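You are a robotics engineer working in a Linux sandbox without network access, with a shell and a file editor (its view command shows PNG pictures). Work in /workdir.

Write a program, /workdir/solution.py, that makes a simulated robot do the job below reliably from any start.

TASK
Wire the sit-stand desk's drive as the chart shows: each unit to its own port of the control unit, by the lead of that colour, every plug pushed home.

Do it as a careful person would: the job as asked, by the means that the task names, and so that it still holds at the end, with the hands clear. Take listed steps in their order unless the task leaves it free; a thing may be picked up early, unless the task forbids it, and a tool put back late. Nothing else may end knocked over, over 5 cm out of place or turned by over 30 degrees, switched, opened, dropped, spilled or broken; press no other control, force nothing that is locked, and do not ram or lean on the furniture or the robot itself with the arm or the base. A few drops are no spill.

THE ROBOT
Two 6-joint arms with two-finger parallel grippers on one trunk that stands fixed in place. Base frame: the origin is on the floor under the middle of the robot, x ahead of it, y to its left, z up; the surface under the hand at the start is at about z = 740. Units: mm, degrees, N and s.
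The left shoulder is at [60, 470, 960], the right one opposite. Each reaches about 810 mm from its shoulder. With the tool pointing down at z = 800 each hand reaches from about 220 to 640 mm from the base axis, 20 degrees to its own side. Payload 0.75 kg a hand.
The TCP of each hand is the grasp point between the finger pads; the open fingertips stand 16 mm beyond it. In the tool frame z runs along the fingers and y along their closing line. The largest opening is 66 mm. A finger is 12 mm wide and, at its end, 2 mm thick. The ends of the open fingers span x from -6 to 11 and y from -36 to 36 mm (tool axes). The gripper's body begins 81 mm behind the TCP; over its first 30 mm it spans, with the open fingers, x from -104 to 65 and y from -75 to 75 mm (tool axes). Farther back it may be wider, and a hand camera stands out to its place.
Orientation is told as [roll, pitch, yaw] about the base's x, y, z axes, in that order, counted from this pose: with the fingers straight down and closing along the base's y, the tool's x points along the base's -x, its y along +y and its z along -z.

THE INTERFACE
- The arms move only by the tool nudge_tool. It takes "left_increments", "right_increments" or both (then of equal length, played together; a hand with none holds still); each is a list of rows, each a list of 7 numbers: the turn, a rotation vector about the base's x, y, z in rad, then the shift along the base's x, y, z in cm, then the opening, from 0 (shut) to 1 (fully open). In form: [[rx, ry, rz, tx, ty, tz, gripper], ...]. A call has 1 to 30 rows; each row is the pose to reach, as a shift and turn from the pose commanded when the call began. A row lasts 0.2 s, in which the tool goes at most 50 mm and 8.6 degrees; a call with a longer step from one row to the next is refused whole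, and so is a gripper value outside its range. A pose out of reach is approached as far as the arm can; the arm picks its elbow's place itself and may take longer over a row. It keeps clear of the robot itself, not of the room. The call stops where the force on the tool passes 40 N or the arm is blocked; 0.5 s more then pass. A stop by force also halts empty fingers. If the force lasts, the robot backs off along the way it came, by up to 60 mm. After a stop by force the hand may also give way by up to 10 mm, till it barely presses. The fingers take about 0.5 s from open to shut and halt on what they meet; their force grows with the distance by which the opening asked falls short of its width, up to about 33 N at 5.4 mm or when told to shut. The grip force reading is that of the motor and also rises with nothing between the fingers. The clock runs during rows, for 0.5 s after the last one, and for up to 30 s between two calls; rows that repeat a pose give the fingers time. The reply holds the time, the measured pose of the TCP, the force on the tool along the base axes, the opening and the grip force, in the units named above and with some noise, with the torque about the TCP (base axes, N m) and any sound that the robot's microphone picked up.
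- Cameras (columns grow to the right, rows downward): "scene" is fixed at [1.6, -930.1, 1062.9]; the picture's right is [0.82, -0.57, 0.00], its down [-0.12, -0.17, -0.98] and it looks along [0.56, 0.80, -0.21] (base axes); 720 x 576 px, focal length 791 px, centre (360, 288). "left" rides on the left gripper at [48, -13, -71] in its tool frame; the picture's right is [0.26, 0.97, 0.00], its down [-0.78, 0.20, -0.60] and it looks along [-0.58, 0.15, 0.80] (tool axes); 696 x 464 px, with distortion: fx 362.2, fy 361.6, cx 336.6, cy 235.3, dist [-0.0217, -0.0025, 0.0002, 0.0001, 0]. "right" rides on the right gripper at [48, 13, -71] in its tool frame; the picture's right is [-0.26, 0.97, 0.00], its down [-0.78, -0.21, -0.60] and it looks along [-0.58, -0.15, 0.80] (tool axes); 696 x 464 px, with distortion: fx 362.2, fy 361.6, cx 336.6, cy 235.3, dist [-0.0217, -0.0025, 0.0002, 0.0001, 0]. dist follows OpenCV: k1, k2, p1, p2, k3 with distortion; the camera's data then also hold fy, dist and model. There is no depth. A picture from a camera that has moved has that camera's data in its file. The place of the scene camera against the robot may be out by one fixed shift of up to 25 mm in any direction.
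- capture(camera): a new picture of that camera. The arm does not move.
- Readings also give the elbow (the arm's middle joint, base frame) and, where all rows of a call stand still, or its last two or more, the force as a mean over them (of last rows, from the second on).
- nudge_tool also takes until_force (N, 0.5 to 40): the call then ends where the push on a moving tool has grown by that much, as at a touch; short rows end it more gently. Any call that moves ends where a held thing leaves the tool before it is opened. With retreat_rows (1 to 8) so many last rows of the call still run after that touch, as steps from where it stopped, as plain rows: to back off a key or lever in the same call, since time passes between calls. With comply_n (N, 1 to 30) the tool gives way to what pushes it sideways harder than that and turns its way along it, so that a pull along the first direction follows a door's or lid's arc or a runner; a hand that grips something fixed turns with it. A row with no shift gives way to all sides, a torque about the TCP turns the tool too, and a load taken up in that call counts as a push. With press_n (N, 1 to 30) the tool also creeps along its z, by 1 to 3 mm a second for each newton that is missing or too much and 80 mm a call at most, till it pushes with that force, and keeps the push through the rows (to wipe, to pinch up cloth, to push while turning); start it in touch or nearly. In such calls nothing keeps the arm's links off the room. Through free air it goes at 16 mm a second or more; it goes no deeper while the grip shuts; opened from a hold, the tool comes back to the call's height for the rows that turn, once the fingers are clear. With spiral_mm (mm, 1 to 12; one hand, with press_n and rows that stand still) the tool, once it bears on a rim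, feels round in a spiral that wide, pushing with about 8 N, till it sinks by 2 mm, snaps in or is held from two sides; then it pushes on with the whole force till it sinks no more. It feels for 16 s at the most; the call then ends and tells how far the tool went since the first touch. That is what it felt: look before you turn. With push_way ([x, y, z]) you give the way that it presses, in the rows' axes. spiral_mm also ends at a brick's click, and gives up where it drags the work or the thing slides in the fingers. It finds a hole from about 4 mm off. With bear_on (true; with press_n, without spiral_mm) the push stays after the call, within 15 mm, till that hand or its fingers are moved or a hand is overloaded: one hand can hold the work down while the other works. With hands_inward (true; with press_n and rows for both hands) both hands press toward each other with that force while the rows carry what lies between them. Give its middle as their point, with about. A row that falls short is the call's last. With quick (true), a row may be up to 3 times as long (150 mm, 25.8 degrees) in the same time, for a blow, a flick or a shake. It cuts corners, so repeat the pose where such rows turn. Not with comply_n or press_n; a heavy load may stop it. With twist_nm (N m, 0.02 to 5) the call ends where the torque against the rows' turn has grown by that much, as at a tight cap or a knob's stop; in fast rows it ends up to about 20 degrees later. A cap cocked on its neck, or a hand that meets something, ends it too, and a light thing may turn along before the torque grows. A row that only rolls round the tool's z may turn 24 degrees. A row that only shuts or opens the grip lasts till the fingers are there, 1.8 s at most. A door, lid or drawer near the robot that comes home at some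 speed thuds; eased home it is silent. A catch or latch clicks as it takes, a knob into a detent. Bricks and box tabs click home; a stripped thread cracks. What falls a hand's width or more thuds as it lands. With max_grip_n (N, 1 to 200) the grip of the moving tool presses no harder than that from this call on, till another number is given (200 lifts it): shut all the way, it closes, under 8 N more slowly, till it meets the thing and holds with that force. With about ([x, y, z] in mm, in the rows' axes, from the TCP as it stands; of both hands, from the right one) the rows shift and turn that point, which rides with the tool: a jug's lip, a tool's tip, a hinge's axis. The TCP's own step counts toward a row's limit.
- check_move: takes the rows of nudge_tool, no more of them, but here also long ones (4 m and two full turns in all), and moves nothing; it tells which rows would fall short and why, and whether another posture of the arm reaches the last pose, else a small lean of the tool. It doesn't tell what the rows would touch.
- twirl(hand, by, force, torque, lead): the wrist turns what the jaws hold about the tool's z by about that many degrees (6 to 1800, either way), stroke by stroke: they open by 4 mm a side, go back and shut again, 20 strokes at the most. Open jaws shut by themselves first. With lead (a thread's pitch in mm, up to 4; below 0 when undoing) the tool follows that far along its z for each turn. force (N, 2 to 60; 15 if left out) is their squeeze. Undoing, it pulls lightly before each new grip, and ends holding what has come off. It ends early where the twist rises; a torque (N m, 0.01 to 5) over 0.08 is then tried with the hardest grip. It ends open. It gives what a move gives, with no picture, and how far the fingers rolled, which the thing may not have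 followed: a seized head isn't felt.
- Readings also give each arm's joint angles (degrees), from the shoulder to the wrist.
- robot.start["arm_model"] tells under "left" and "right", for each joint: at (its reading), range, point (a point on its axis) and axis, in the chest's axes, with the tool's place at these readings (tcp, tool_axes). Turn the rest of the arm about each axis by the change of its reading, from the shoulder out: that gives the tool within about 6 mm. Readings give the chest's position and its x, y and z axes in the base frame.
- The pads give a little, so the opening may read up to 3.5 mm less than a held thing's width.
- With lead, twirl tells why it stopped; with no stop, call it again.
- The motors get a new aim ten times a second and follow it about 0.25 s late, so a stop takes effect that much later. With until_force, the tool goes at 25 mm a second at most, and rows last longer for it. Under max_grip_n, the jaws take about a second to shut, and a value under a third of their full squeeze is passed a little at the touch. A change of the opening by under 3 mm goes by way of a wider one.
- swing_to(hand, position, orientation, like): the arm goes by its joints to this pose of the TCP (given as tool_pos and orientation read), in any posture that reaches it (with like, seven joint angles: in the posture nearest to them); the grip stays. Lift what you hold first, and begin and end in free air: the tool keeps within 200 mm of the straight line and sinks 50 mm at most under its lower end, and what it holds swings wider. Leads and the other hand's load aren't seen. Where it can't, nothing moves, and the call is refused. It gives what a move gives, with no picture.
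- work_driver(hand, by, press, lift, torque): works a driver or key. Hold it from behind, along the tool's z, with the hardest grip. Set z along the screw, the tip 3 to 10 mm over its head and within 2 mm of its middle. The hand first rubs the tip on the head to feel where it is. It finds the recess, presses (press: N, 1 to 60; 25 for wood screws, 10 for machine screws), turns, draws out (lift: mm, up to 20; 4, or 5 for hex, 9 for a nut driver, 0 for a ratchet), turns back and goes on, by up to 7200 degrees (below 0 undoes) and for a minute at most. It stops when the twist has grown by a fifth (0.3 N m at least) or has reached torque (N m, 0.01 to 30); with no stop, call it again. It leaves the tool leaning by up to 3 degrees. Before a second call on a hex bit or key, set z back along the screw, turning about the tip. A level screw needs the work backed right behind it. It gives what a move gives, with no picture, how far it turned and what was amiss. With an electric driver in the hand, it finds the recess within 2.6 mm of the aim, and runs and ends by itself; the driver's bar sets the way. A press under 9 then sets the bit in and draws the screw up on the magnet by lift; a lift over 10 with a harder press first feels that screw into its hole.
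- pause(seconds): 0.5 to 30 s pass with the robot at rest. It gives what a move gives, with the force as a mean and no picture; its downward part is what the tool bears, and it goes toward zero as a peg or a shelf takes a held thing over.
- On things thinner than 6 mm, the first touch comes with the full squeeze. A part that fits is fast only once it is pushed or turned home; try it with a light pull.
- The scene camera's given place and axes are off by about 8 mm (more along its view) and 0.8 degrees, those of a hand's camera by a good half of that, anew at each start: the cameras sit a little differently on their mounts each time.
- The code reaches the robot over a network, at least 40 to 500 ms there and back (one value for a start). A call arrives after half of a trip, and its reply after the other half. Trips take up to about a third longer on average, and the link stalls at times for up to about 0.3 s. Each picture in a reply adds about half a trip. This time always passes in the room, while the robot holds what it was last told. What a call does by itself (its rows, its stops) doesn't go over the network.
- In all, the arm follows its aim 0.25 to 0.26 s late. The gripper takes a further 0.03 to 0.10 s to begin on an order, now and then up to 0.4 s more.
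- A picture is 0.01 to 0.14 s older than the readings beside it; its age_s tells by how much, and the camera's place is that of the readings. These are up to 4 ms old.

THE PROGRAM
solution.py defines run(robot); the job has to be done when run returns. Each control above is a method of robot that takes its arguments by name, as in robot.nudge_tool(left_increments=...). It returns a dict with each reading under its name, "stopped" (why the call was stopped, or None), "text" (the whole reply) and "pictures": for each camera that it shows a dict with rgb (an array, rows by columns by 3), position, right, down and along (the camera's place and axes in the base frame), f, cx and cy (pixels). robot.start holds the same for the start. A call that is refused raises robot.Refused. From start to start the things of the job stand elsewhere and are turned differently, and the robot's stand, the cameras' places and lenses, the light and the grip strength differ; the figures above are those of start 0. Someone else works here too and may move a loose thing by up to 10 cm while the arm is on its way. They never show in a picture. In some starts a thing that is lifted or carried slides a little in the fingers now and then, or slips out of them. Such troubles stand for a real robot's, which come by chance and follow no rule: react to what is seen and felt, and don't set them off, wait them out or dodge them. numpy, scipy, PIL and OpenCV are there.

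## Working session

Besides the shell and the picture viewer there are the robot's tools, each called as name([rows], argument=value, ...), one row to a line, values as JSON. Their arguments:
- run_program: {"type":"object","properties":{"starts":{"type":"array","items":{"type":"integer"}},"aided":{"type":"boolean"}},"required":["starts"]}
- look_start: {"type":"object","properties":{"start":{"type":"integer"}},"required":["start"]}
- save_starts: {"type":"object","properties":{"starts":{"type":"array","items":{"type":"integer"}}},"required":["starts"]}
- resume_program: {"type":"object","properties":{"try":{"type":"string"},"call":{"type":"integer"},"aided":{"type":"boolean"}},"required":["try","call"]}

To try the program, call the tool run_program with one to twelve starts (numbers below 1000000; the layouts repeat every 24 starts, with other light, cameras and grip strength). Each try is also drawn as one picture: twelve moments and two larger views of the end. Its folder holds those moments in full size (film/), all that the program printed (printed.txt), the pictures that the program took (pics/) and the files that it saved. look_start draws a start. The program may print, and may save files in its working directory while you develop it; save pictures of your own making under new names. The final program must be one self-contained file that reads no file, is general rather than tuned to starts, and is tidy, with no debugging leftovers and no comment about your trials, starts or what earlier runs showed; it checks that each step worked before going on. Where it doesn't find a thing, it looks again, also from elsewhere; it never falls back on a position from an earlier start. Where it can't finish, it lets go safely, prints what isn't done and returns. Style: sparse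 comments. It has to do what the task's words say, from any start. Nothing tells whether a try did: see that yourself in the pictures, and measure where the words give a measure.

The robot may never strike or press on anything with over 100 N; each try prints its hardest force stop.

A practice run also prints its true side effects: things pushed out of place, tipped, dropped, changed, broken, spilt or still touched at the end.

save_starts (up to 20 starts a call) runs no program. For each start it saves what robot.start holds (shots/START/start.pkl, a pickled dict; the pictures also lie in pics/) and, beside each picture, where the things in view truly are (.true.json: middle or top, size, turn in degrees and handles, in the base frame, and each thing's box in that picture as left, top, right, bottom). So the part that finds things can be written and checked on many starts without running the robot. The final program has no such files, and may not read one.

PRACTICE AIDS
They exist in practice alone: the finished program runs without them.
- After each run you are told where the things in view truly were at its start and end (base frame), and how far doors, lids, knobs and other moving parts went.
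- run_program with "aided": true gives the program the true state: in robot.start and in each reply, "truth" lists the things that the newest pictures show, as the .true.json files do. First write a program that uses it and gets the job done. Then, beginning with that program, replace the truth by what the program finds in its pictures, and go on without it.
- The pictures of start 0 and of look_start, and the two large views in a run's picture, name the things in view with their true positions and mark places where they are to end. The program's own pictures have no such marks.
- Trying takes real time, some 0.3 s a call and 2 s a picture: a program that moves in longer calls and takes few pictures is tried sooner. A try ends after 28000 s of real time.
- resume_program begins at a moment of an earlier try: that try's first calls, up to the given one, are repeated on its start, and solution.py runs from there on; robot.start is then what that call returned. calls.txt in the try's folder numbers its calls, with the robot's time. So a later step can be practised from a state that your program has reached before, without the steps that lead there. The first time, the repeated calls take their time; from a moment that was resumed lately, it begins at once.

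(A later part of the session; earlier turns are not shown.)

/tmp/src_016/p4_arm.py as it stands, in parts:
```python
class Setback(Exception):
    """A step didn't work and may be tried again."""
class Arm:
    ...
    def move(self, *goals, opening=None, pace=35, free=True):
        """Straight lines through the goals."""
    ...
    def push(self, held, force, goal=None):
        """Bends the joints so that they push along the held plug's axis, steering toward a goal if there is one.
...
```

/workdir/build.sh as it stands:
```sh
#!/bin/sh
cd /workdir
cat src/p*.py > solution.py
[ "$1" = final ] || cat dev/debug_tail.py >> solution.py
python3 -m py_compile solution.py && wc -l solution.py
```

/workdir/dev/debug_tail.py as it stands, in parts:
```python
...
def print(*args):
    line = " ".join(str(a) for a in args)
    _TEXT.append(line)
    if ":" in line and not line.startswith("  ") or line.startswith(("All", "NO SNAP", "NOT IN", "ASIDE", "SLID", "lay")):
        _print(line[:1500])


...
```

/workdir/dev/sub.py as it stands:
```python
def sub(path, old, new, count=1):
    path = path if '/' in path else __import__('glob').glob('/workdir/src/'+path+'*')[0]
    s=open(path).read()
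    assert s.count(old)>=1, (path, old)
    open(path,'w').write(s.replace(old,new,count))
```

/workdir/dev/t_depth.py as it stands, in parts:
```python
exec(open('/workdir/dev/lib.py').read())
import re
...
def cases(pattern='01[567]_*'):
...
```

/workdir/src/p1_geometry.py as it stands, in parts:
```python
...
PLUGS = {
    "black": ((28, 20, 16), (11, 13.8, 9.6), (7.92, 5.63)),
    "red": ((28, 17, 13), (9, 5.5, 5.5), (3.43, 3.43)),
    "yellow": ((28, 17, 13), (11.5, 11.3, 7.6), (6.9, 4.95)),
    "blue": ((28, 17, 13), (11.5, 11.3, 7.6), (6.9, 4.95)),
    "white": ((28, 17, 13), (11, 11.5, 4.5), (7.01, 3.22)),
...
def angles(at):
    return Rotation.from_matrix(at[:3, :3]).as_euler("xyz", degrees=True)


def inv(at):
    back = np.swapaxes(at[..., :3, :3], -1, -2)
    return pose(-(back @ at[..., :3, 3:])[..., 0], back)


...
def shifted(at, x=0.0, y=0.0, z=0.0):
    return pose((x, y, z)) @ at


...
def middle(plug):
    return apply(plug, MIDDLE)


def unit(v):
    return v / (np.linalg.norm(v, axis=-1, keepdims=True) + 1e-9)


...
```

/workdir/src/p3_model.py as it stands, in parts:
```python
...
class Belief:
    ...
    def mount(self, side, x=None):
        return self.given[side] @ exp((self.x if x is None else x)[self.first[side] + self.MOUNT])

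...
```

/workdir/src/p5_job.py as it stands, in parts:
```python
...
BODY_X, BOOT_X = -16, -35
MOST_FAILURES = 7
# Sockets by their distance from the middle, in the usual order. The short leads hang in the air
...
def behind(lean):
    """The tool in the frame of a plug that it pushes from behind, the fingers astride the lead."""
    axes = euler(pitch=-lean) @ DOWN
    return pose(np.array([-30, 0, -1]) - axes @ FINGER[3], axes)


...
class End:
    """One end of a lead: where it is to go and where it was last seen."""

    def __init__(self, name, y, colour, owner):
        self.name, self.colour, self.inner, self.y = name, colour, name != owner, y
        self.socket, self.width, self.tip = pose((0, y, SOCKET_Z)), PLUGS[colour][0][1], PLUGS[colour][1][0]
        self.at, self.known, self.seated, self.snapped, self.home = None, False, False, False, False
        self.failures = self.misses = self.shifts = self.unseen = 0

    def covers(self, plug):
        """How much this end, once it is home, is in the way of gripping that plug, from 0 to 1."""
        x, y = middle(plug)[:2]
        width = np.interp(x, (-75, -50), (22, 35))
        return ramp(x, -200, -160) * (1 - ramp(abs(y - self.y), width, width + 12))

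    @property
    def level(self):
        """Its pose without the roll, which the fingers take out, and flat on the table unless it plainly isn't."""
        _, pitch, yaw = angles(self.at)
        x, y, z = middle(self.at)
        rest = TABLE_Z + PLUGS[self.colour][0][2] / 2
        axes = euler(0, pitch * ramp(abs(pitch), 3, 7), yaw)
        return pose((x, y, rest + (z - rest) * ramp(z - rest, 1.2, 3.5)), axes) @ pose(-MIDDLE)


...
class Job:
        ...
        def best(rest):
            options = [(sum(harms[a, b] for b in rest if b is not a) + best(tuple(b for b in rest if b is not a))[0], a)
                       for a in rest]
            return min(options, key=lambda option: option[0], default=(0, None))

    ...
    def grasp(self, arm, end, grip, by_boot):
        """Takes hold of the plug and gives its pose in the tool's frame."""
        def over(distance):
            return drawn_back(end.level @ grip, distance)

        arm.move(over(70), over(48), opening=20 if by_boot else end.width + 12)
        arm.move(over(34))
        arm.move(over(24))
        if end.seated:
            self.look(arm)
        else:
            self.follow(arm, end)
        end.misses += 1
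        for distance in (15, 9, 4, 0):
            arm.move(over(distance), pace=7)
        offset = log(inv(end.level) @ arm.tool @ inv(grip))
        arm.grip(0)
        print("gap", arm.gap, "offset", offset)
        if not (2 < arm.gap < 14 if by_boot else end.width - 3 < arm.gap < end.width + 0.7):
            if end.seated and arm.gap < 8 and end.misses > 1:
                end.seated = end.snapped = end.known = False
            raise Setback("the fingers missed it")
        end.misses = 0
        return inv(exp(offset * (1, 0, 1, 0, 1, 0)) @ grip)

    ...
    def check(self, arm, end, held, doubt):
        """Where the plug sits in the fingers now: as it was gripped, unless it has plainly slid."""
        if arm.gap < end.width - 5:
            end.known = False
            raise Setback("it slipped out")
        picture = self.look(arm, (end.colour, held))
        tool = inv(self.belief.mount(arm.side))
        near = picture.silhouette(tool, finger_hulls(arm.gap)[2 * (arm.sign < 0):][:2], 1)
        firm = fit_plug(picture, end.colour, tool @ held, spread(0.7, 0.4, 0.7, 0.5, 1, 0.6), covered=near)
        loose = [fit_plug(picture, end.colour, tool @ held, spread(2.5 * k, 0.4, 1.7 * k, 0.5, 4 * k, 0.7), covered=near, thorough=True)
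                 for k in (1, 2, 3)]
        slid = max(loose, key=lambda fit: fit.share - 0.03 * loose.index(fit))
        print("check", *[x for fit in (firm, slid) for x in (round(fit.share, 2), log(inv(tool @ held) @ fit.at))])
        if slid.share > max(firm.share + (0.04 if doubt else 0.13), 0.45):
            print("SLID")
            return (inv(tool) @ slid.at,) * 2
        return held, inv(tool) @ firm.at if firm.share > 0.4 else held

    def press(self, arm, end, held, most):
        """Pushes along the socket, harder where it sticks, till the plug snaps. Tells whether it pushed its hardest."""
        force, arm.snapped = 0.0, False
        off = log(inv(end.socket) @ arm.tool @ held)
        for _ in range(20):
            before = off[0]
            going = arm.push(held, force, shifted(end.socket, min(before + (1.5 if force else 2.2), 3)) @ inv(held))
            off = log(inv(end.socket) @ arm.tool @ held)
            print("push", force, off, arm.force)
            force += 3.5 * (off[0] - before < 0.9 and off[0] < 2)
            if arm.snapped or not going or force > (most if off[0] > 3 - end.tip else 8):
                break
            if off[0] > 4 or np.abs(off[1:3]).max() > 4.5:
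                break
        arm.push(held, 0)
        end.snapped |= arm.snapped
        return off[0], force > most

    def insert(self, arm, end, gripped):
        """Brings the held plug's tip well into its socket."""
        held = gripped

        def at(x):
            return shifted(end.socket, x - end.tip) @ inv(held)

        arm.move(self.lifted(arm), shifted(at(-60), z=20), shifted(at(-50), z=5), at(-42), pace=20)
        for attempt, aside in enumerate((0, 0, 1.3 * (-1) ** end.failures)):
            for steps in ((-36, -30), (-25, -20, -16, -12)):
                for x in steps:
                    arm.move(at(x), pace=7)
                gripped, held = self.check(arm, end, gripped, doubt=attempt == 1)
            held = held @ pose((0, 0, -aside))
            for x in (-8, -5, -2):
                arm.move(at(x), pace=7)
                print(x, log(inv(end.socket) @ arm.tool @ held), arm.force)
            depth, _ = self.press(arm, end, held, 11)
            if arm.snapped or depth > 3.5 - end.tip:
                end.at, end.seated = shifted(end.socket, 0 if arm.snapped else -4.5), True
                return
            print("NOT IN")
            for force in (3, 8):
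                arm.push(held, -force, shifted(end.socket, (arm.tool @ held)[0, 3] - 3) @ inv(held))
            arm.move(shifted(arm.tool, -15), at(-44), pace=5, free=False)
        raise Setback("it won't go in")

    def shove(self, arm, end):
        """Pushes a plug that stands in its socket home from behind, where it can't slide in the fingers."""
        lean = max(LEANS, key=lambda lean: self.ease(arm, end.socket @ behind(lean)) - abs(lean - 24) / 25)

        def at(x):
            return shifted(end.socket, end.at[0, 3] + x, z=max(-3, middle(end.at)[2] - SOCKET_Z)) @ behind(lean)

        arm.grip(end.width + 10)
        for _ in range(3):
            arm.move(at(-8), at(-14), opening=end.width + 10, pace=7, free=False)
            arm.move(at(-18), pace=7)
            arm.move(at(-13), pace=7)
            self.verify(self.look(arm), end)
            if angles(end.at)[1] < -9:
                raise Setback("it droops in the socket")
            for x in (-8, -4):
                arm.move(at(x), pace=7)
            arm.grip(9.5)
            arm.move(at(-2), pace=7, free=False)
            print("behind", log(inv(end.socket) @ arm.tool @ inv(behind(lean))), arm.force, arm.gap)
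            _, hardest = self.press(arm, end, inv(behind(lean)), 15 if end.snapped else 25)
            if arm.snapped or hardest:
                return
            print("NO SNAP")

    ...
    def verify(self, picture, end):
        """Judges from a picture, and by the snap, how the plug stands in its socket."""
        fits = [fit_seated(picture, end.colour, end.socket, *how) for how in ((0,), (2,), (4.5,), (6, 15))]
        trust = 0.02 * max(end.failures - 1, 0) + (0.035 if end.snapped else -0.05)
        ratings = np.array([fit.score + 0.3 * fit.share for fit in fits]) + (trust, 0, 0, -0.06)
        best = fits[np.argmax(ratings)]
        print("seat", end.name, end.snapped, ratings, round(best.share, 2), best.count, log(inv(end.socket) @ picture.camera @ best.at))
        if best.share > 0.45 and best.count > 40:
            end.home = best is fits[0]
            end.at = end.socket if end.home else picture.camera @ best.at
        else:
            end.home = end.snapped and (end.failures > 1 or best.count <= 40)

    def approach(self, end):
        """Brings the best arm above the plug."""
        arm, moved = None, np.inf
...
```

View /tmp/a.png

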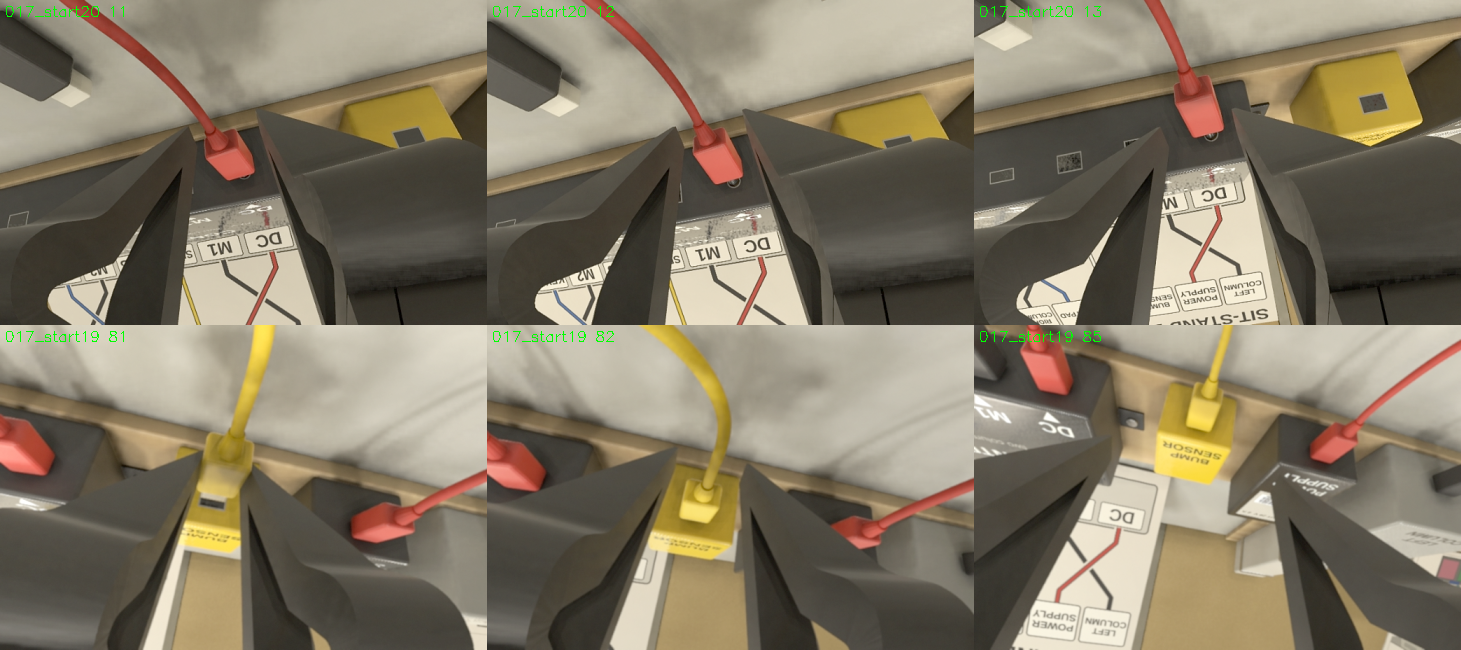

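```bash
cd /workdir && cat > /tmp/d6.py <<'EOF'
exec(open('/workdir/dev/t_depth.py').read().split("if __name__")[0])
A=[c for c in cases() if not(c['side']=='left' and c['run'] in('017_start13','017_start16'))]
for col in PLUGS:
    print(col,'in',np.sort([c['P'][-1,1] for c in A if c['colour']==col and not c['notin']])[:9],'not',np.sort([c['P'][-1,1] for c in A if c['colour']==col and c['notin']])[-4:])
EOF
python3 /tmp/d6.py
cat > /tmp/e4.py <<'EOF'
import sys; sys.path.insert(0,'/workdir/dev')
from sub import sub
sub('p5','MOST_FAILURES = 7','MOST_FAILURES = 9')
sub('p5','''        if slid.share > max(firm.share + (0.04 if doubt else 0.13), 0.45):
            print("SLID")
            return (inv(tool) @ slid.at,) * 2
        return held, inv(tool) @ firm.at if firm.share > 0.4 else held
''','''        if slid.share > max(firm.share + (0.04 if doubt else 0.13), 0.45):
            print("SLID")
            firm, held = slid, inv(tool) @ slid.at
        if firm.share < 0.4:
            return held, held
        # The plug lies midway between the fingers, so its place across them tells how near the camera it is.
        seen = inv(tool) @ firm.at
        sight = unit(self.belief.mount(arm.side)[:3, 3] - middle(seen))
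        nearer = np.clip(0.7 * (0.35 * arm.sign - middle(seen)[1]) / sight[1], -2, 4.5)
        print("nearer", round(nearer, 1))
        return held, shifted(seen, *nearer * sight)
''')
sub('p5','''            force += 3.5 * (off[0] - before < 0.9 and off[0] < 2)
''','''            force += 3.5 * (off[0] - before < 0.9)
''')
sub('p5','''        arm.push(held, 0)
        end.snapped |= arm.snapped
        return off[0], force > most
''','''        arm.push(held, 0)
        end.snapped |= arm.snapped
        return off[0], force > (most if going else 12)
''')
sub('p5','''depth > 3.5 - end.tip:''','''depth > -0.7 - end.tip / 2:''')
sub('p5','''            if angles(end.at)[1] < -9:
                raise Setback("it droops in the socket")
''','''            if end.misses or end.hanging:
                raise Setback("it isn't properly in the socket")
''')
sub('p5','''            _, hardest = self.press(arm, end, inv(behind(lean)), 15 if end.snapped else 25)
''','''            depth, hardest = self.press(arm, end, inv(behind(lean)), 15 if end.snapped else 25)
            end.snapped |= hardest and depth > 0
''')
sub('p5','''    @property
    def level(self):''','''    @property
    def hanging(self):
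        return self.seated and (angles(self.at)[1] < -9 or self.at[0, 3] < -7)

    @property
    def level(self):''')
sub('p5','''        if best.share > 0.45 and best.count > 40:
            end.home = best is fits[0]
            end.at = end.socket if end.home else picture.camera @ best.at
        else:
            end.home = end.snapped and (end.failures > 1 or best.count <= 40)
''','''        if best.share > 0.45 and best.count > 40:
            end.home = best is fits[0]
            end.at = end.socket if end.home else picture.camera @ best.at
        elif best.count > 40 and ratings.max() < 0.6:
            end.home, end.misses = False, 1
        else:
            end.home = end.snapped and (end.failures > 1 or best.count <= 40)
''')
sub('p5','''        if not (2 < arm.gap < 14 if by_boot else end.width - 3 < arm.gap < end.width + 0.7):''','''        if not (2 if by_boot else end.width - 3) < arm.gap < end.width + 0.7:''')
sub('p5','''            if end.seated:
                arm.move(shifted(end.socket, end.at[0, 3]) @ inv(held), pace=3, free=False)
''','''            if end.hanging:
                arm.move(shifted(arm.tool, -6), shifted(arm.tool, -20), pace=4, free=False)
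                end.seated = end.snapped = False
            if end.seated:
                arm.move(shifted(end.socket, end.at[0, 3]) @ inv(held), pace=3, free=False)
''')
EOF
python3 /tmp/e4.py && ./build.sh && sed -n '/def carry/,/def connect/p' src/p5_job.py; grep -h "^seat" runs/01[67]*/debug.txt | sed 's/[][]/ /g' | awk '{for(i=1;i<=NF;i++) if($i=="True"||$i=="False"){m=$(i+1);for(k=2;k<=4;k++) if($(i+k)>m) m=$(i+k); if(m<0.76) print m, $(i+5), $2, $i}}' | sort -n | tail -22
```

```text
black in [-5.68 -4.4  -4.33 -4.1  -4.03 -4.   -3.86 -3.84 -3.84] not [-9.1  -9.01 -8.55 -8.47]
red in [-4.49 -4.47 -4.09 -4.05 -4.01 -3.83 -3.78 -3.69 -3.47] not [-6.42 -6.12]
yellow in [-5.13 -3.9  -3.82 -3.8  -3.73 -3.7  -3.53 -3.41 -3.38] not [-10.56 -10.46  -9.37  -8.89]
blue in [-4.53 -4.37 -4.21 -3.94 -3.65 -3.64 -3.58 -3.54 -3.33] not [-13.68 -11.83 -11.57]
white in [-6.39 -5.29 -5.02 -4.84 -4.77 -4.75 -4.73 -4.71 -4.69] not []
1515 solution.py
    def carry(self, arm, end, grip, held, whole):
        try:
            arm.move(shifted(arm.tool, 0.3 * min(0, -70 - end.at[0, 3]), z=10), pace=6)
            if whole:
                self.insert(arm, end, held)
        finally:
            if arm.gap < 1.5 or "left the tool" in str(arm.reply["stopped"]):
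                end.known = False
            elif not end.seated:
                self.lay(arm, end, grip)

    def handle(self, end, aside=False):
        """Takes a plug home, or only aside."""
        arm, grip, whole = self.approach(end)
        try:
            held = self.grasp(arm, end, grip, apply(grip, FINGERTIP)[0] < -28)
            if end.hanging:
                arm.move(shifted(arm.tool, -6), shifted(arm.tool, -20), pace=4, free=False)
                end.seated = end.snapped = False
            if end.seated:
                arm.move(shifted(end.socket, end.at[0, 3]) @ inv(held), pace=3, free=False)
                self.press(arm, end, held, 15)
            else:
                self.stirred |= end.inner
                self.carry(arm, end, grip, held, whole and not aside)
            if end.seated and not arm.snapped:
                self.shove(arm, end)
        finally:
            self.release(arm, end)
        if end.seated:
            self.verify(self.look_down(end.y, [arm]), end)

    def connect(self, end):
0.41 0.32 USB False
0.41 0.34 USB False
0.41 0.42 bump False
0.42 0.26 USB False
0.42 0.33 USB False
0.44 0.23 bump False
0.46 0.3 bump False
0.46 0.33 bump False
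0.46 0.34 bump False
0.52 0.3 bump False
0.58 0.36 bump False
0.68 0.5 M2 True
0.72 0.47 M1 True
0.72 0.56 M2 True
0.72 0.59 M2 False
0.73 0.44 M2 True
0.73 0.57 M1 True
0.73 0.6 M2 True
0.73 0.62 M2 True
0.74 0.58 M2 True
0.75 0.62 M2 True
0.75 0.63 M2 True
```

```bash
cd /workdir && cat > /tmp/e5.py <<'EOF'
import sys; sys.path.insert(0,'/workdir/dev')
from sub import sub
sub('p5','''depth > -0.7 - end.tip / 2:''','''depth > -0.7 - (end.tip + attempt) / 2:''')
sub('p5','''                end.seated = end.snapped = end.known = False
''','''                end.seated, end.snapped, end.known, end.misses = False, False, False, 0
''')
EOF
python3 /tmp/e5.py && ./build.sh
```

```text
1515 solution.py
```

run_program(starts=[21,22,23,2,6,7,13,15])

```text
start 21: the program ran to its end; ended at 879 s after 665 calls; force stops 0; side effects: none; picture: runs/018_start21/film.png
truly, at the start (base frame, mm): motor lead middle [268.0, 172.0, 743.0]; motor lead plug middle [439.0, 335.0, 748.0], turned -101.0 degrees; motor lead plug middle [358.0, -47.0, 748.0], turned -102.0 degrees; red lead middle [287.0, 179.0, 743.0]; red lead plug middle [369.0, 325.0, 747.0], turned -87.0 degrees; red lead plug middle [400.0, 49.0, 746.0], turned -83.0 degrees; yellow lead middle [334.0, 243.0, 743.0]; yellow lead plug middle [441.0, 275.0, 746.0], turned -124.0 degrees; yellow lead plug middle [347.0, 133.0, 746.0], turned -124.0 degrees; motor lead middle [264.0, -322.0, 743.0]; motor lead plug middle [424.0, -492.0, 748.0], turned -80.0 degrees; motor lead plug middle [356.0, -108.0, 748.0], turned -80.0 degrees; blue lead middle [319.0, -276.0, 743.0]; blue lead plug middle [389.0, -433.0, 747.0], turned -100.0 degrees; blue lead plug middle [447.0, -160.0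, 746.0], turned -102.0 degrees; white lead middle [374.0, -375.0, 743.0]
truly, at the end (base frame, mm): motor lead middle [345.0, 149.0, 755.0]; motor lead plug middle [471.0, 325.0, 783.0], turned -90.0 degrees; motor lead plug middle [471.0, -6.0, 782.0], turned -88.0 degrees; red lead middle [360.0, 115.0, 760.0]; red lead plug middle [470.0, 215.0, 783.0], turned -91.0 degrees; red lead plug middle [471.0, 35.0, 782.0], turned -89.0 degrees; yellow lead middle [401.0, 40.0, 777.0]; yellow lead plug middle [472.0, 125.0, 783.0], turned -90.0 degrees; yellow lead plug middle [472.0, -45.0, 782.0], turned -90.0 degrees; motor lead middle [332.0, -292.0, 754.0]; motor lead plug middle [471.0, -455.0, 783.0], turned -90.0 degrees; motor lead plug middle [471.0, -125.0, 782.0], turned -90.0 degrees; blue lead middle [358.0, -253.0, 760.0]; blue lead plug middle [472.0, -345.0, 783.0], turned -90.0 degrees; blue lead plug middle [472.0, -165.0, 782.0], turned -91.0 degrees; white lead middle [400.0, -170.0, 775.0]
lay [-100.   150.     5.3]
SLID
All twelve plugs are home.

start 22: the program ran to its end; ended at 866 s after 671 calls; force stops 0; side effects: none; picture: runs/018_start22/film.png
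truly, at the start (base frame, mm): motor lead middle [305.0, 320.0, 743.0]; motor lead plug middle [426.0, 525.0, 748.0], turned -88.0 degrees; motor lead plug middle [440.0, 135.0, 748.0], turned -87.0 degrees; red lead middle [321.0, 189.0, 745.0]; red lead plug middle [444.0, 308.0, 746.0], turned -101.0 degrees; red lead plug middle [392.0, 35.0, 746.0], turned -99.0 degrees; yellow lead middle [358.0, 320.0, 743.0]; yellow lead plug middle [454.0, 372.0, 746.0], turned -113.0 degrees; yellow lead plug middle [393.0, 213.0, 746.0], turned -113.0 degrees; motor lead middle [220.0, -206.0, 719.0]; motor lead plug middle [352.0, -394.0, 749.0], turned -90.0 degrees; motor lead plug middle [335.0, -7.0, 750.0], turned -85.0 degrees; blue lead middle [249.0, -155.0, 742.0]; blue lead plug middle [308.0, -318.0, 746.0], turned -106.0 degrees; blue lead plug middle [386.0, -49.0, 746.0], turned -106.0 degrees; white lead middle [311.0, -155.0, 743.0]
truly, at the end (base frame, mm): motor lead middle [340.0, 285.0, 753.0]; motor lead plug middle [471.0, 425.0, 782.0], turned -90.0 degrees; motor lead plug middle [471.0, 95.0, 782.0], turned -90.0 degrees; red lead middle [358.0, 220.0, 760.0]; red lead plug middle [470.0, 315.0, 783.0], turned -89.0 degrees; red lead plug middle [471.0, 135.0, 782.0], turned -89.0 degrees; yellow lead middle [400.0, 140.0, 775.0]; yellow lead plug middle [471.0, 225.0, 782.0], turned -90.0 degrees; yellow lead plug middle [472.0, 55.0, 782.0], turned -90.0 degrees; motor lead middle [330.0, -186.0, 754.0]; motor lead plug middle [471.0, -355.0, 783.0], turned -91.0 degrees; motor lead plug middle [471.0, -25.0, 782.0], turned -91.0 degrees; blue lead middle [359.0, -152.0, 759.0]; blue lead plug middle [472.0, -245.0, 782.0], turned -90.0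 degrees; blue lead plug middle [472.0, -65.0, 782.0], turned -90.0 degrees; white lead middle [400.0, -70.0, 776.0]
SLID
NOT IN
NOT IN
NOT IN
lay [-100.   -60.     6.8]
M2: it won't go in
SLID
All twelve plugs are home.

start 23: the program ran to its end; ended at 1044 s after 690 calls; force stops 1, the hardest at 40 N; side effects: none; picture: runs/018_start23/film.png
truly, at the start (base frame, mm): motor lead middle [343.0, 261.0, 743.0]; motor lead plug middle [482.0, 447.0, 748.0], turned -93.0 degrees; motor lead plug middle [459.0, 58.0, 748.0], turned -93.0 degrees; red lead middle [406.0, 211.0, 743.0]; red lead plug middle [502.0, 378.0, 746.0], turned -93.0 degrees; red lead plug middle [487.0, 98.0, 746.0], turned -93.0 degrees; yellow lead middle [340.0, 186.0, 743.0]; yellow lead plug middle [403.0, 278.0, 746.0], turned -84.0 degrees; yellow lead plug middle [420.0, 109.0, 746.0], turned -84.0 degrees; motor lead middle [357.0, -252.0, 743.0]; motor lead plug middle [494.0, -441.0, 748.0], turned -88.0 degrees; motor lead plug middle [476.0, -51.0, 748.0], turned -87.0 degrees; blue lead middle [310.0, -252.0, 744.0]; blue lead plug middle [398.0, -401.0, 747.0], turned -96.0 degrees; blue lead plug middle [424.0, -122.0, 747.0], turned -95.0 degrees; white lead middle [393.0, -317.0, 743.0]
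truly, at the end (base frame, mm): motor lead middle [382.0, 217.0, 753.0]; motor lead plug middle [521.0, 375.0, 782.0], turned -90.0 degrees; motor lead plug middle [521.0, 45.0, 782.0], turned -89.0 degrees; red lead middle [433.0, 120.0, 769.0]; red lead plug middle [521.0, 265.0, 782.0], turned -90.0 degrees; red lead plug middle [520.0, 84.0, 782.0], turned -87.0 degrees; yellow lead middle [450.0, 89.0, 775.0]; yellow lead plug middle [522.0, 175.0, 783.0], turned -89.0 degrees; yellow lead plug middle [522.0, 5.0, 782.0], turned -89.0 degrees; motor lead middle [382.0, -243.0, 754.0]; motor lead plug middle [521.0, -405.0, 783.0], turned -90.0 degrees; motor lead plug middle [521.0, -75.0, 782.0], turned -90.0 degrees; blue lead middle [408.0, -202.0, 760.0]; blue lead plug middle [522.0, -295.0, 783.0], turned -90.0 degrees; blue lead plug middle [522.0, -115.0, 782.0], turned -90.0 degrees; white lead middle [449.0, -119.0, 778.0]
ASIDE SENSE
lay [-100.   165.     5.3]
All twelve plugs are home.

start 2: the program ran to its end; ended at 801 s after 618 calls; force stops 0; side effects: none; picture: runs/018_start2/film.png
truly, at the start (base frame, mm): motor lead middle [293.0, 188.0, 742.0]; motor lead plug middle [390.0, 400.0, 748.0], turned -81.0 degrees; motor lead plug middle [449.0, 14.0, 748.0], turned -81.0 degrees; red lead middle [354.0, 227.0, 743.0]; red lead plug middle [454.0, 368.0, 746.0], turned -87.0 degrees; red lead plug middle [457.0, 89.0, 746.0], turned -92.0 degrees; yellow lead middle [365.0, 214.0, 743.0]; yellow lead plug middle [423.0, 302.0, 746.0], turned -87.0 degrees; yellow lead plug middle [452.0, 145.0, 746.0], turned -80.0 degrees; motor lead middle [301.0, -197.0, 742.0]; motor lead plug middle [370.0, -421.0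, 748.0], turned -106.0 degrees; motor lead plug middle [480.0, -47.0, 748.0], turned -106.0 degrees; blue lead middle [305.0, -221.0, 743.0]; blue lead plug middle [390.0, -371.0, 746.0], turned -96.0 degrees; blue lead plug middle [421.0, -92.0, 746.0], turned -97.0 degrees; white lead middle [358.0, -298.0, 743.0]
truly, at the end (base frame, mm): motor lead middle [381.0, 206.0, 754.0]; motor lead plug middle [521.0, 375.0, 783.0], turned -90.0 degrees; motor lead plug middle [521.0, 45.0, 782.0], turned -90.0 degrees; red lead middle [408.0, 171.0, 760.0]; red lead plug middle [519.0, 265.0, 783.0], turned -90.0 degrees; red lead plug middle [521.0, 85.0, 782.0], turned -89.0 degrees; yellow lead middle [451.0, 91.0, 776.0]; yellow lead plug middle [522.0, 175.0, 782.0], turned -90.0 degrees; yellow lead plug middle [522.0, 5.0, 782.0], turned -91.0 degrees; motor lead middle [381.0, -235.0, 754.0]; motor lead plug middle [520.0, -405.0, 783.0], turned -90.0 degrees; motor lead plug middle [521.0, -75.0, 782.0], turned -90.0 degrees; blue lead middle [408.0, -203.0, 760.0]; blue lead plug middle [522.0, -295.0, 783.0], turned -90.0 degrees; blue lead plug middle [522.0, -115.0, 782.0], turned -90.0 degrees; white lead middle [450.0, -107.0, 779.0]
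SLID
SLID
All twelve plugs are home.

start 6: the program ran to its end; ended at 893 s after 658 calls; force stops 0; side effects: none; picture: runs/018_start6/film.png
truly, at the start (base frame, mm): motor lead middle [285.0, 203.0, 743.0]; motor lead plug middle [402.0, 406.0, 748.0], turned -86.0 degrees; motor lead plug middle [428.0, 17.0, 748.0], turned -86.0 degrees; red lead middle [288.0, 203.0, 743.0]; red lead plug middle [373.0, 352.0, 746.0], turned -85.0 degrees; red lead plug middle [402.0, 74.0, 746.0], turned -84.0 degrees; yellow lead middle [313.0, 267.0, 743.0]; yellow lead plug middle [419.0, 299.0, 746.0], turned -123.0 degrees; yellow lead plug middle [326.0, 157.0, 746.0], turned -123.0 degrees; motor lead middle [265.0, -222.0, 742.0]; motor lead plug middle [334.0, -445.0, 748.0], turned -106.0 degrees; motor lead plug middle [442.0, -70.0, 748.0], turned -106.0 degrees; blue lead middle [315.0, -267.0, 744.0]; blue lead plug middle [411.0, -409.0, 746.0], turned -93.0 degrees; blue lead plug middle [426.0, -130.0, 746.0], turned -91.0 degrees; white lead middle [301.0, -262.0, 743.0]
truly, at the end (base frame, mm): motor lead middle [331.0, 207.0, 754.0]; motor lead plug middle [471.0, 375.0, 783.0], turned -90.0 degrees; motor lead plug middle [471.0, 45.0, 782.0], turned -89.0 degrees; red lead middle [358.0, 173.0, 759.0]; red lead plug middle [471.0, 265.0, 782.0], turned -90.0 degrees; red lead plug middle [470.0, 85.0, 782.0], turned -90.0 degrees; yellow lead middle [400.0, 90.0, 778.0]; yellow lead plug middle [472.0, 175.0, 782.0], turned -90.0 degrees; yellow lead plug middle [472.0, 5.0, 782.0], turned -90.0 degrees; motor lead middle [331.0, -236.0, 754.0]; motor lead plug middle [471.0, -405.0, 783.0], turned -90.0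 degrees; motor lead plug middle [471.0, -75.0, 783.0], turned -91.0 degrees; blue lead middle [358.0, -203.0, 761.0]; blue lead plug middle [472.0, -295.0, 782.0], turned -89.0 degrees; blue lead plug middle [471.0, -114.0, 782.0], turned -92.0 degrees; white lead middle [400.0, -120.0, 774.0]
SLID
SLID
lay [-100.   150.     5.3]
SENSE: out of reach
SLID
SLID
SLID
SLID
All twelve plugs are home.

start 7: the program ran to its end; ended at 1146 s after 833 calls; force stops 0; side effects: none; picture: runs/018_start7/film.png
truly, at the start (base frame, mm): motor lead middle [261.0, 149.0, 743.0]; motor lead plug middle [388.0, 344.0, 748.0], turned -90.0 degrees; motor lead plug middle [390.0, -46.0, 748.0], turned -90.0 degrees; red lead middle [344.0, 159.0, 744.0]; red lead plug middle [429.0, 304.0, 746.0], turned -87.0 degrees; red lead plug middle [457.0, 31.0, 746.0], turned -83.0 degrees; yellow lead middle [328.0, 158.0, 744.0]; yellow lead plug middle [406.0, 240.0, 747.0], turned -91.0 degrees; yellow lead plug middle [394.0, 72.0, 746.0], turned -90.0 degrees; motor lead middle [238.0, -331.0, 741.0]; motor lead plug middle [395.0, -505.0, 748.0], turned -81.0 degrees; motor lead plug middle [334.0, -119.0, 748.0], turned -81.0 degrees; blue lead middle [276.0, -236.0, 744.0]; blue lead plug middle [431.0, -306.0, 746.0], turned -60.0 degrees; blue lead plug middle [301.0, -68.0, 746.0], turned -63.0 degrees; white lead middle [353.0, -283.0, 743.0]
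truly, at the end (base frame, mm): motor lead middle [331.0, 164.0, 754.0]; motor lead plug middle [471.0, 325.0, 783.0], turned -89.0 degrees; motor lead plug middle [471.0, -5.0, 782.0], turned -90.0 degrees; red lead middle [387.0, 100.0, 770.0]; red lead plug middle [470.0, 215.0, 782.0], turned -90.0 degrees; red lead plug middle [470.0, 35.0, 782.0], turned -88.0 degrees; yellow lead middle [401.0, 41.0, 775.0]; yellow lead plug middle [472.0, 125.0, 783.0], turned -90.0 degrees; yellow lead plug middle [473.0, -45.0, 782.0], turned -90.0 degrees; motor lead middle [332.0, -296.0, 754.0]; motor lead plug middle [471.0, -455.0, 783.0], turned -90.0 degrees; motor lead plug middle [471.0, -125.0, 783.0], turned -90.0 degrees; blue lead middle [358.0, -252.0, 759.0]; blue lead plug middle [472.0, -345.0, 782.0], turned -90.0 degrees; blue lead plug middle [471.0, -164.0, 782.0], turned -91.0 degrees; white lead middle [401.0, -170.0, 775.0]
NOT IN
SLID
NOT IN
NOT IN
lay [-100.    60.     6.8]
M1: it won't go in
SLID
NOT IN
SLID
NOT IN
SLID
SLID
USB: it isn't properly in the socket
USB: the fingers missed it
SLID
SLID
SLID
All twelve plugs are home.

start 13: the program ran to its end; ended at 785 s after 659 calls; force stops 0; side effects: none; picture: runs/018_start13/film.png
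truly, at the start (base frame, mm): motor lead middle [239.0, 105.0, 743.0]; motor lead plug middle [356.0, 311.0, 748.0], turned -86.0 degrees; motor lead plug middle [374.0, -77.0, 748.0], turned -87.0 degrees; red lead middle [232.0, 75.0, 742.0]; red lead plug middle [296.0, 239.0, 746.0], turned -72.0 degrees; red lead plug middle [363.0, -33.0, 746.0], turned -76.0 degrees; yellow lead middle [343.0, 146.0, 743.0]; yellow lead plug middle [404.0, 239.0, 746.0], turned -83.0 degrees; yellow lead plug middle [424.0, 70.0, 746.0], turned -83.0 degrees; motor lead middle [235.0, -338.0, 727.0]; motor lead plug middle [359.0, -536.0, 748.0], turned -94.0 degrees; motor lead plug middle [366.0, -146.0, 748.0], turned -88.0 degrees; blue lead middle [305.0, -368.0, 743.0]; blue lead plug middle [427.0, -489.0, 746.0], turned -80.0 degrees; blue lead plug middle [380.0, -213.0, 746.0], turned -81.0 degrees; white lead middle [322.0, -328.0, 745.0]
truly, at the end (base frame, mm): motor lead middle [338.0, 118.0, 755.0]; motor lead plug middle [470.0, 275.0, 782.0], turned -90.0 degrees; motor lead plug middle [471.0, -55.0, 783.0], turned -90.0 degrees; red lead middle [356.0, 74.0, 761.0]; red lead plug middle [471.0, 165.0, 782.0], turned -89.0 degrees; red lead plug middle [470.0, -15.0, 782.0], turned -89.0 degrees; yellow lead middle [401.0, -11.0, 777.0]; yellow lead plug middle [472.0, 75.0, 782.0], turned -90.0 degrees; yellow lead plug middle [472.0, -95.0, 782.0], turned -89.0 degrees; motor lead middle [331.0, -338.0, 755.0]; motor lead plug middle [471.0, -505.0, 783.0], turned -90.0 degrees; motor lead plug middle [471.0, -175.0, 783.0], turned -90.0 degrees; blue lead middle [360.0, -298.0, 760.0]; blue lead plug middle [472.0, -395.0, 782.0], turned -90.0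 degrees; blue lead plug middle [472.0, -214.0, 782.0], turned -93.0 degrees; white lead middle [400.0, -220.0, 776.0]
SLID
NOT IN
SLID
SLID
All twelve plugs are home.

start 15: the program ran to its end; ended at 805 s after 666 calls; force stops 0; side effects: none; picture: runs/018_start15/film.png
truly, at the start (base frame, mm): motor lead middle [304.0, 248.0, 743.0]; motor lead plug middle [450.0, 429.0, 748.0], turned -96.0 degrees; motor lead plug middle [412.0, 41.0, 748.0], turned -96.0 degrees; red lead middle [373.0, 216.0, 743.0]; red lead plug middle [462.0, 363.0, 746.0], turned -86.0 degrees; red lead plug middle [482.0, 84.0, 746.0], turned -86.0 degrees; yellow lead middle [391.0, 239.0, 743.0]; yellow lead plug middle [472.0, 316.0, 746.0], turned -97.0 degrees; yellow lead plug middle [453.0, 147.0, 746.0], turned -97.0 degrees; motor lead middle [338.0, -263.0, 743.0]; motor lead plug middle [458.0, -460.0, 748.0], turned -93.0 degrees; motor lead plug middle [471.0, -69.0, 748.0], turned -92.0 degrees; blue lead middle [359.0, -242.0, 743.0]; blue lead plug middle [449.0, -395.0, 746.0], turned -97.0 degrees; blue lead plug middle [468.0, -116.0, 746.0], turned -99.0 degrees; white lead middle [336.0, -181.0, 746.0]
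truly, at the end (base frame, mm): motor lead middle [381.0, 212.0, 753.0]; motor lead plug middle [521.0, 375.0, 782.0], turned -90.0 degrees; motor lead plug middle [521.0, 45.0, 782.0], turned -91.0 degrees; red lead middle [408.0, 176.0, 759.0]; red lead plug middle [521.0, 265.0, 782.0], turned -90.0 degrees; red lead plug middle [520.0, 85.0, 782.0], turned -91.0 degrees; yellow lead middle [450.0, 92.0, 775.0]; yellow lead plug middle [522.0, 175.0, 782.0], turned -90.0 degrees; yellow lead plug middle [522.0, 6.0, 782.0], turned -92.0 degrees; motor lead middle [382.0, -242.0, 754.0]; motor lead plug middle [521.0, -405.0, 783.0], turned -90.0 degrees; motor lead plug middle [521.0, -75.0, 782.0], turned -90.0 degrees; blue lead middle [408.0, -204.0, 760.0]; blue lead plug middle [522.0, -295.0, 783.0], turned -90.0 degrees; blue lead plug middle [522.0, -115.0, 782.0], turned -90.0 degrees; white lead middle [450.0, -119.0, 777.0]
ASIDE USB
lay [-100.  -165.     5.3]
SLID
NOT IN
SLID
SLID
All twelve plugs are home.
```

```bash
cd /workdir && ls runs | tail -12 && wc -l src/*.py && cat build.sh && cat dev/sec.sh
```

```text
017_start17
017_start18
017_start19
017_start20
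018_start13
018_start15
018_start2
018_start21
018_start22
018_start23
018_start6
018_start7
  281 src/p1_geometry.py
  360 src/p2_vision.py
  159 src/p3_model.py
  155 src/p4_arm.py
  484 src/p5_job.py
 1439 total
#!/bin/sh
cd /workdir
cat src/p*.py > solution.py
[ "$1" = final ] || cat dev/debug_tail.py >> solution.py
python3 -m py_compile solution.py && wc -l solution.py
sec () 
{ 
    awk -v n="$2" -v k="${3:-1}" '/^====/{on=($0~n); if(on)c++; on=on&&c==k} on' runs/$1/debug.txt | grep -v -E "^   board" | sed 's/(the readings.*//; s/np.float64//g' | cut -c1-140
}
```

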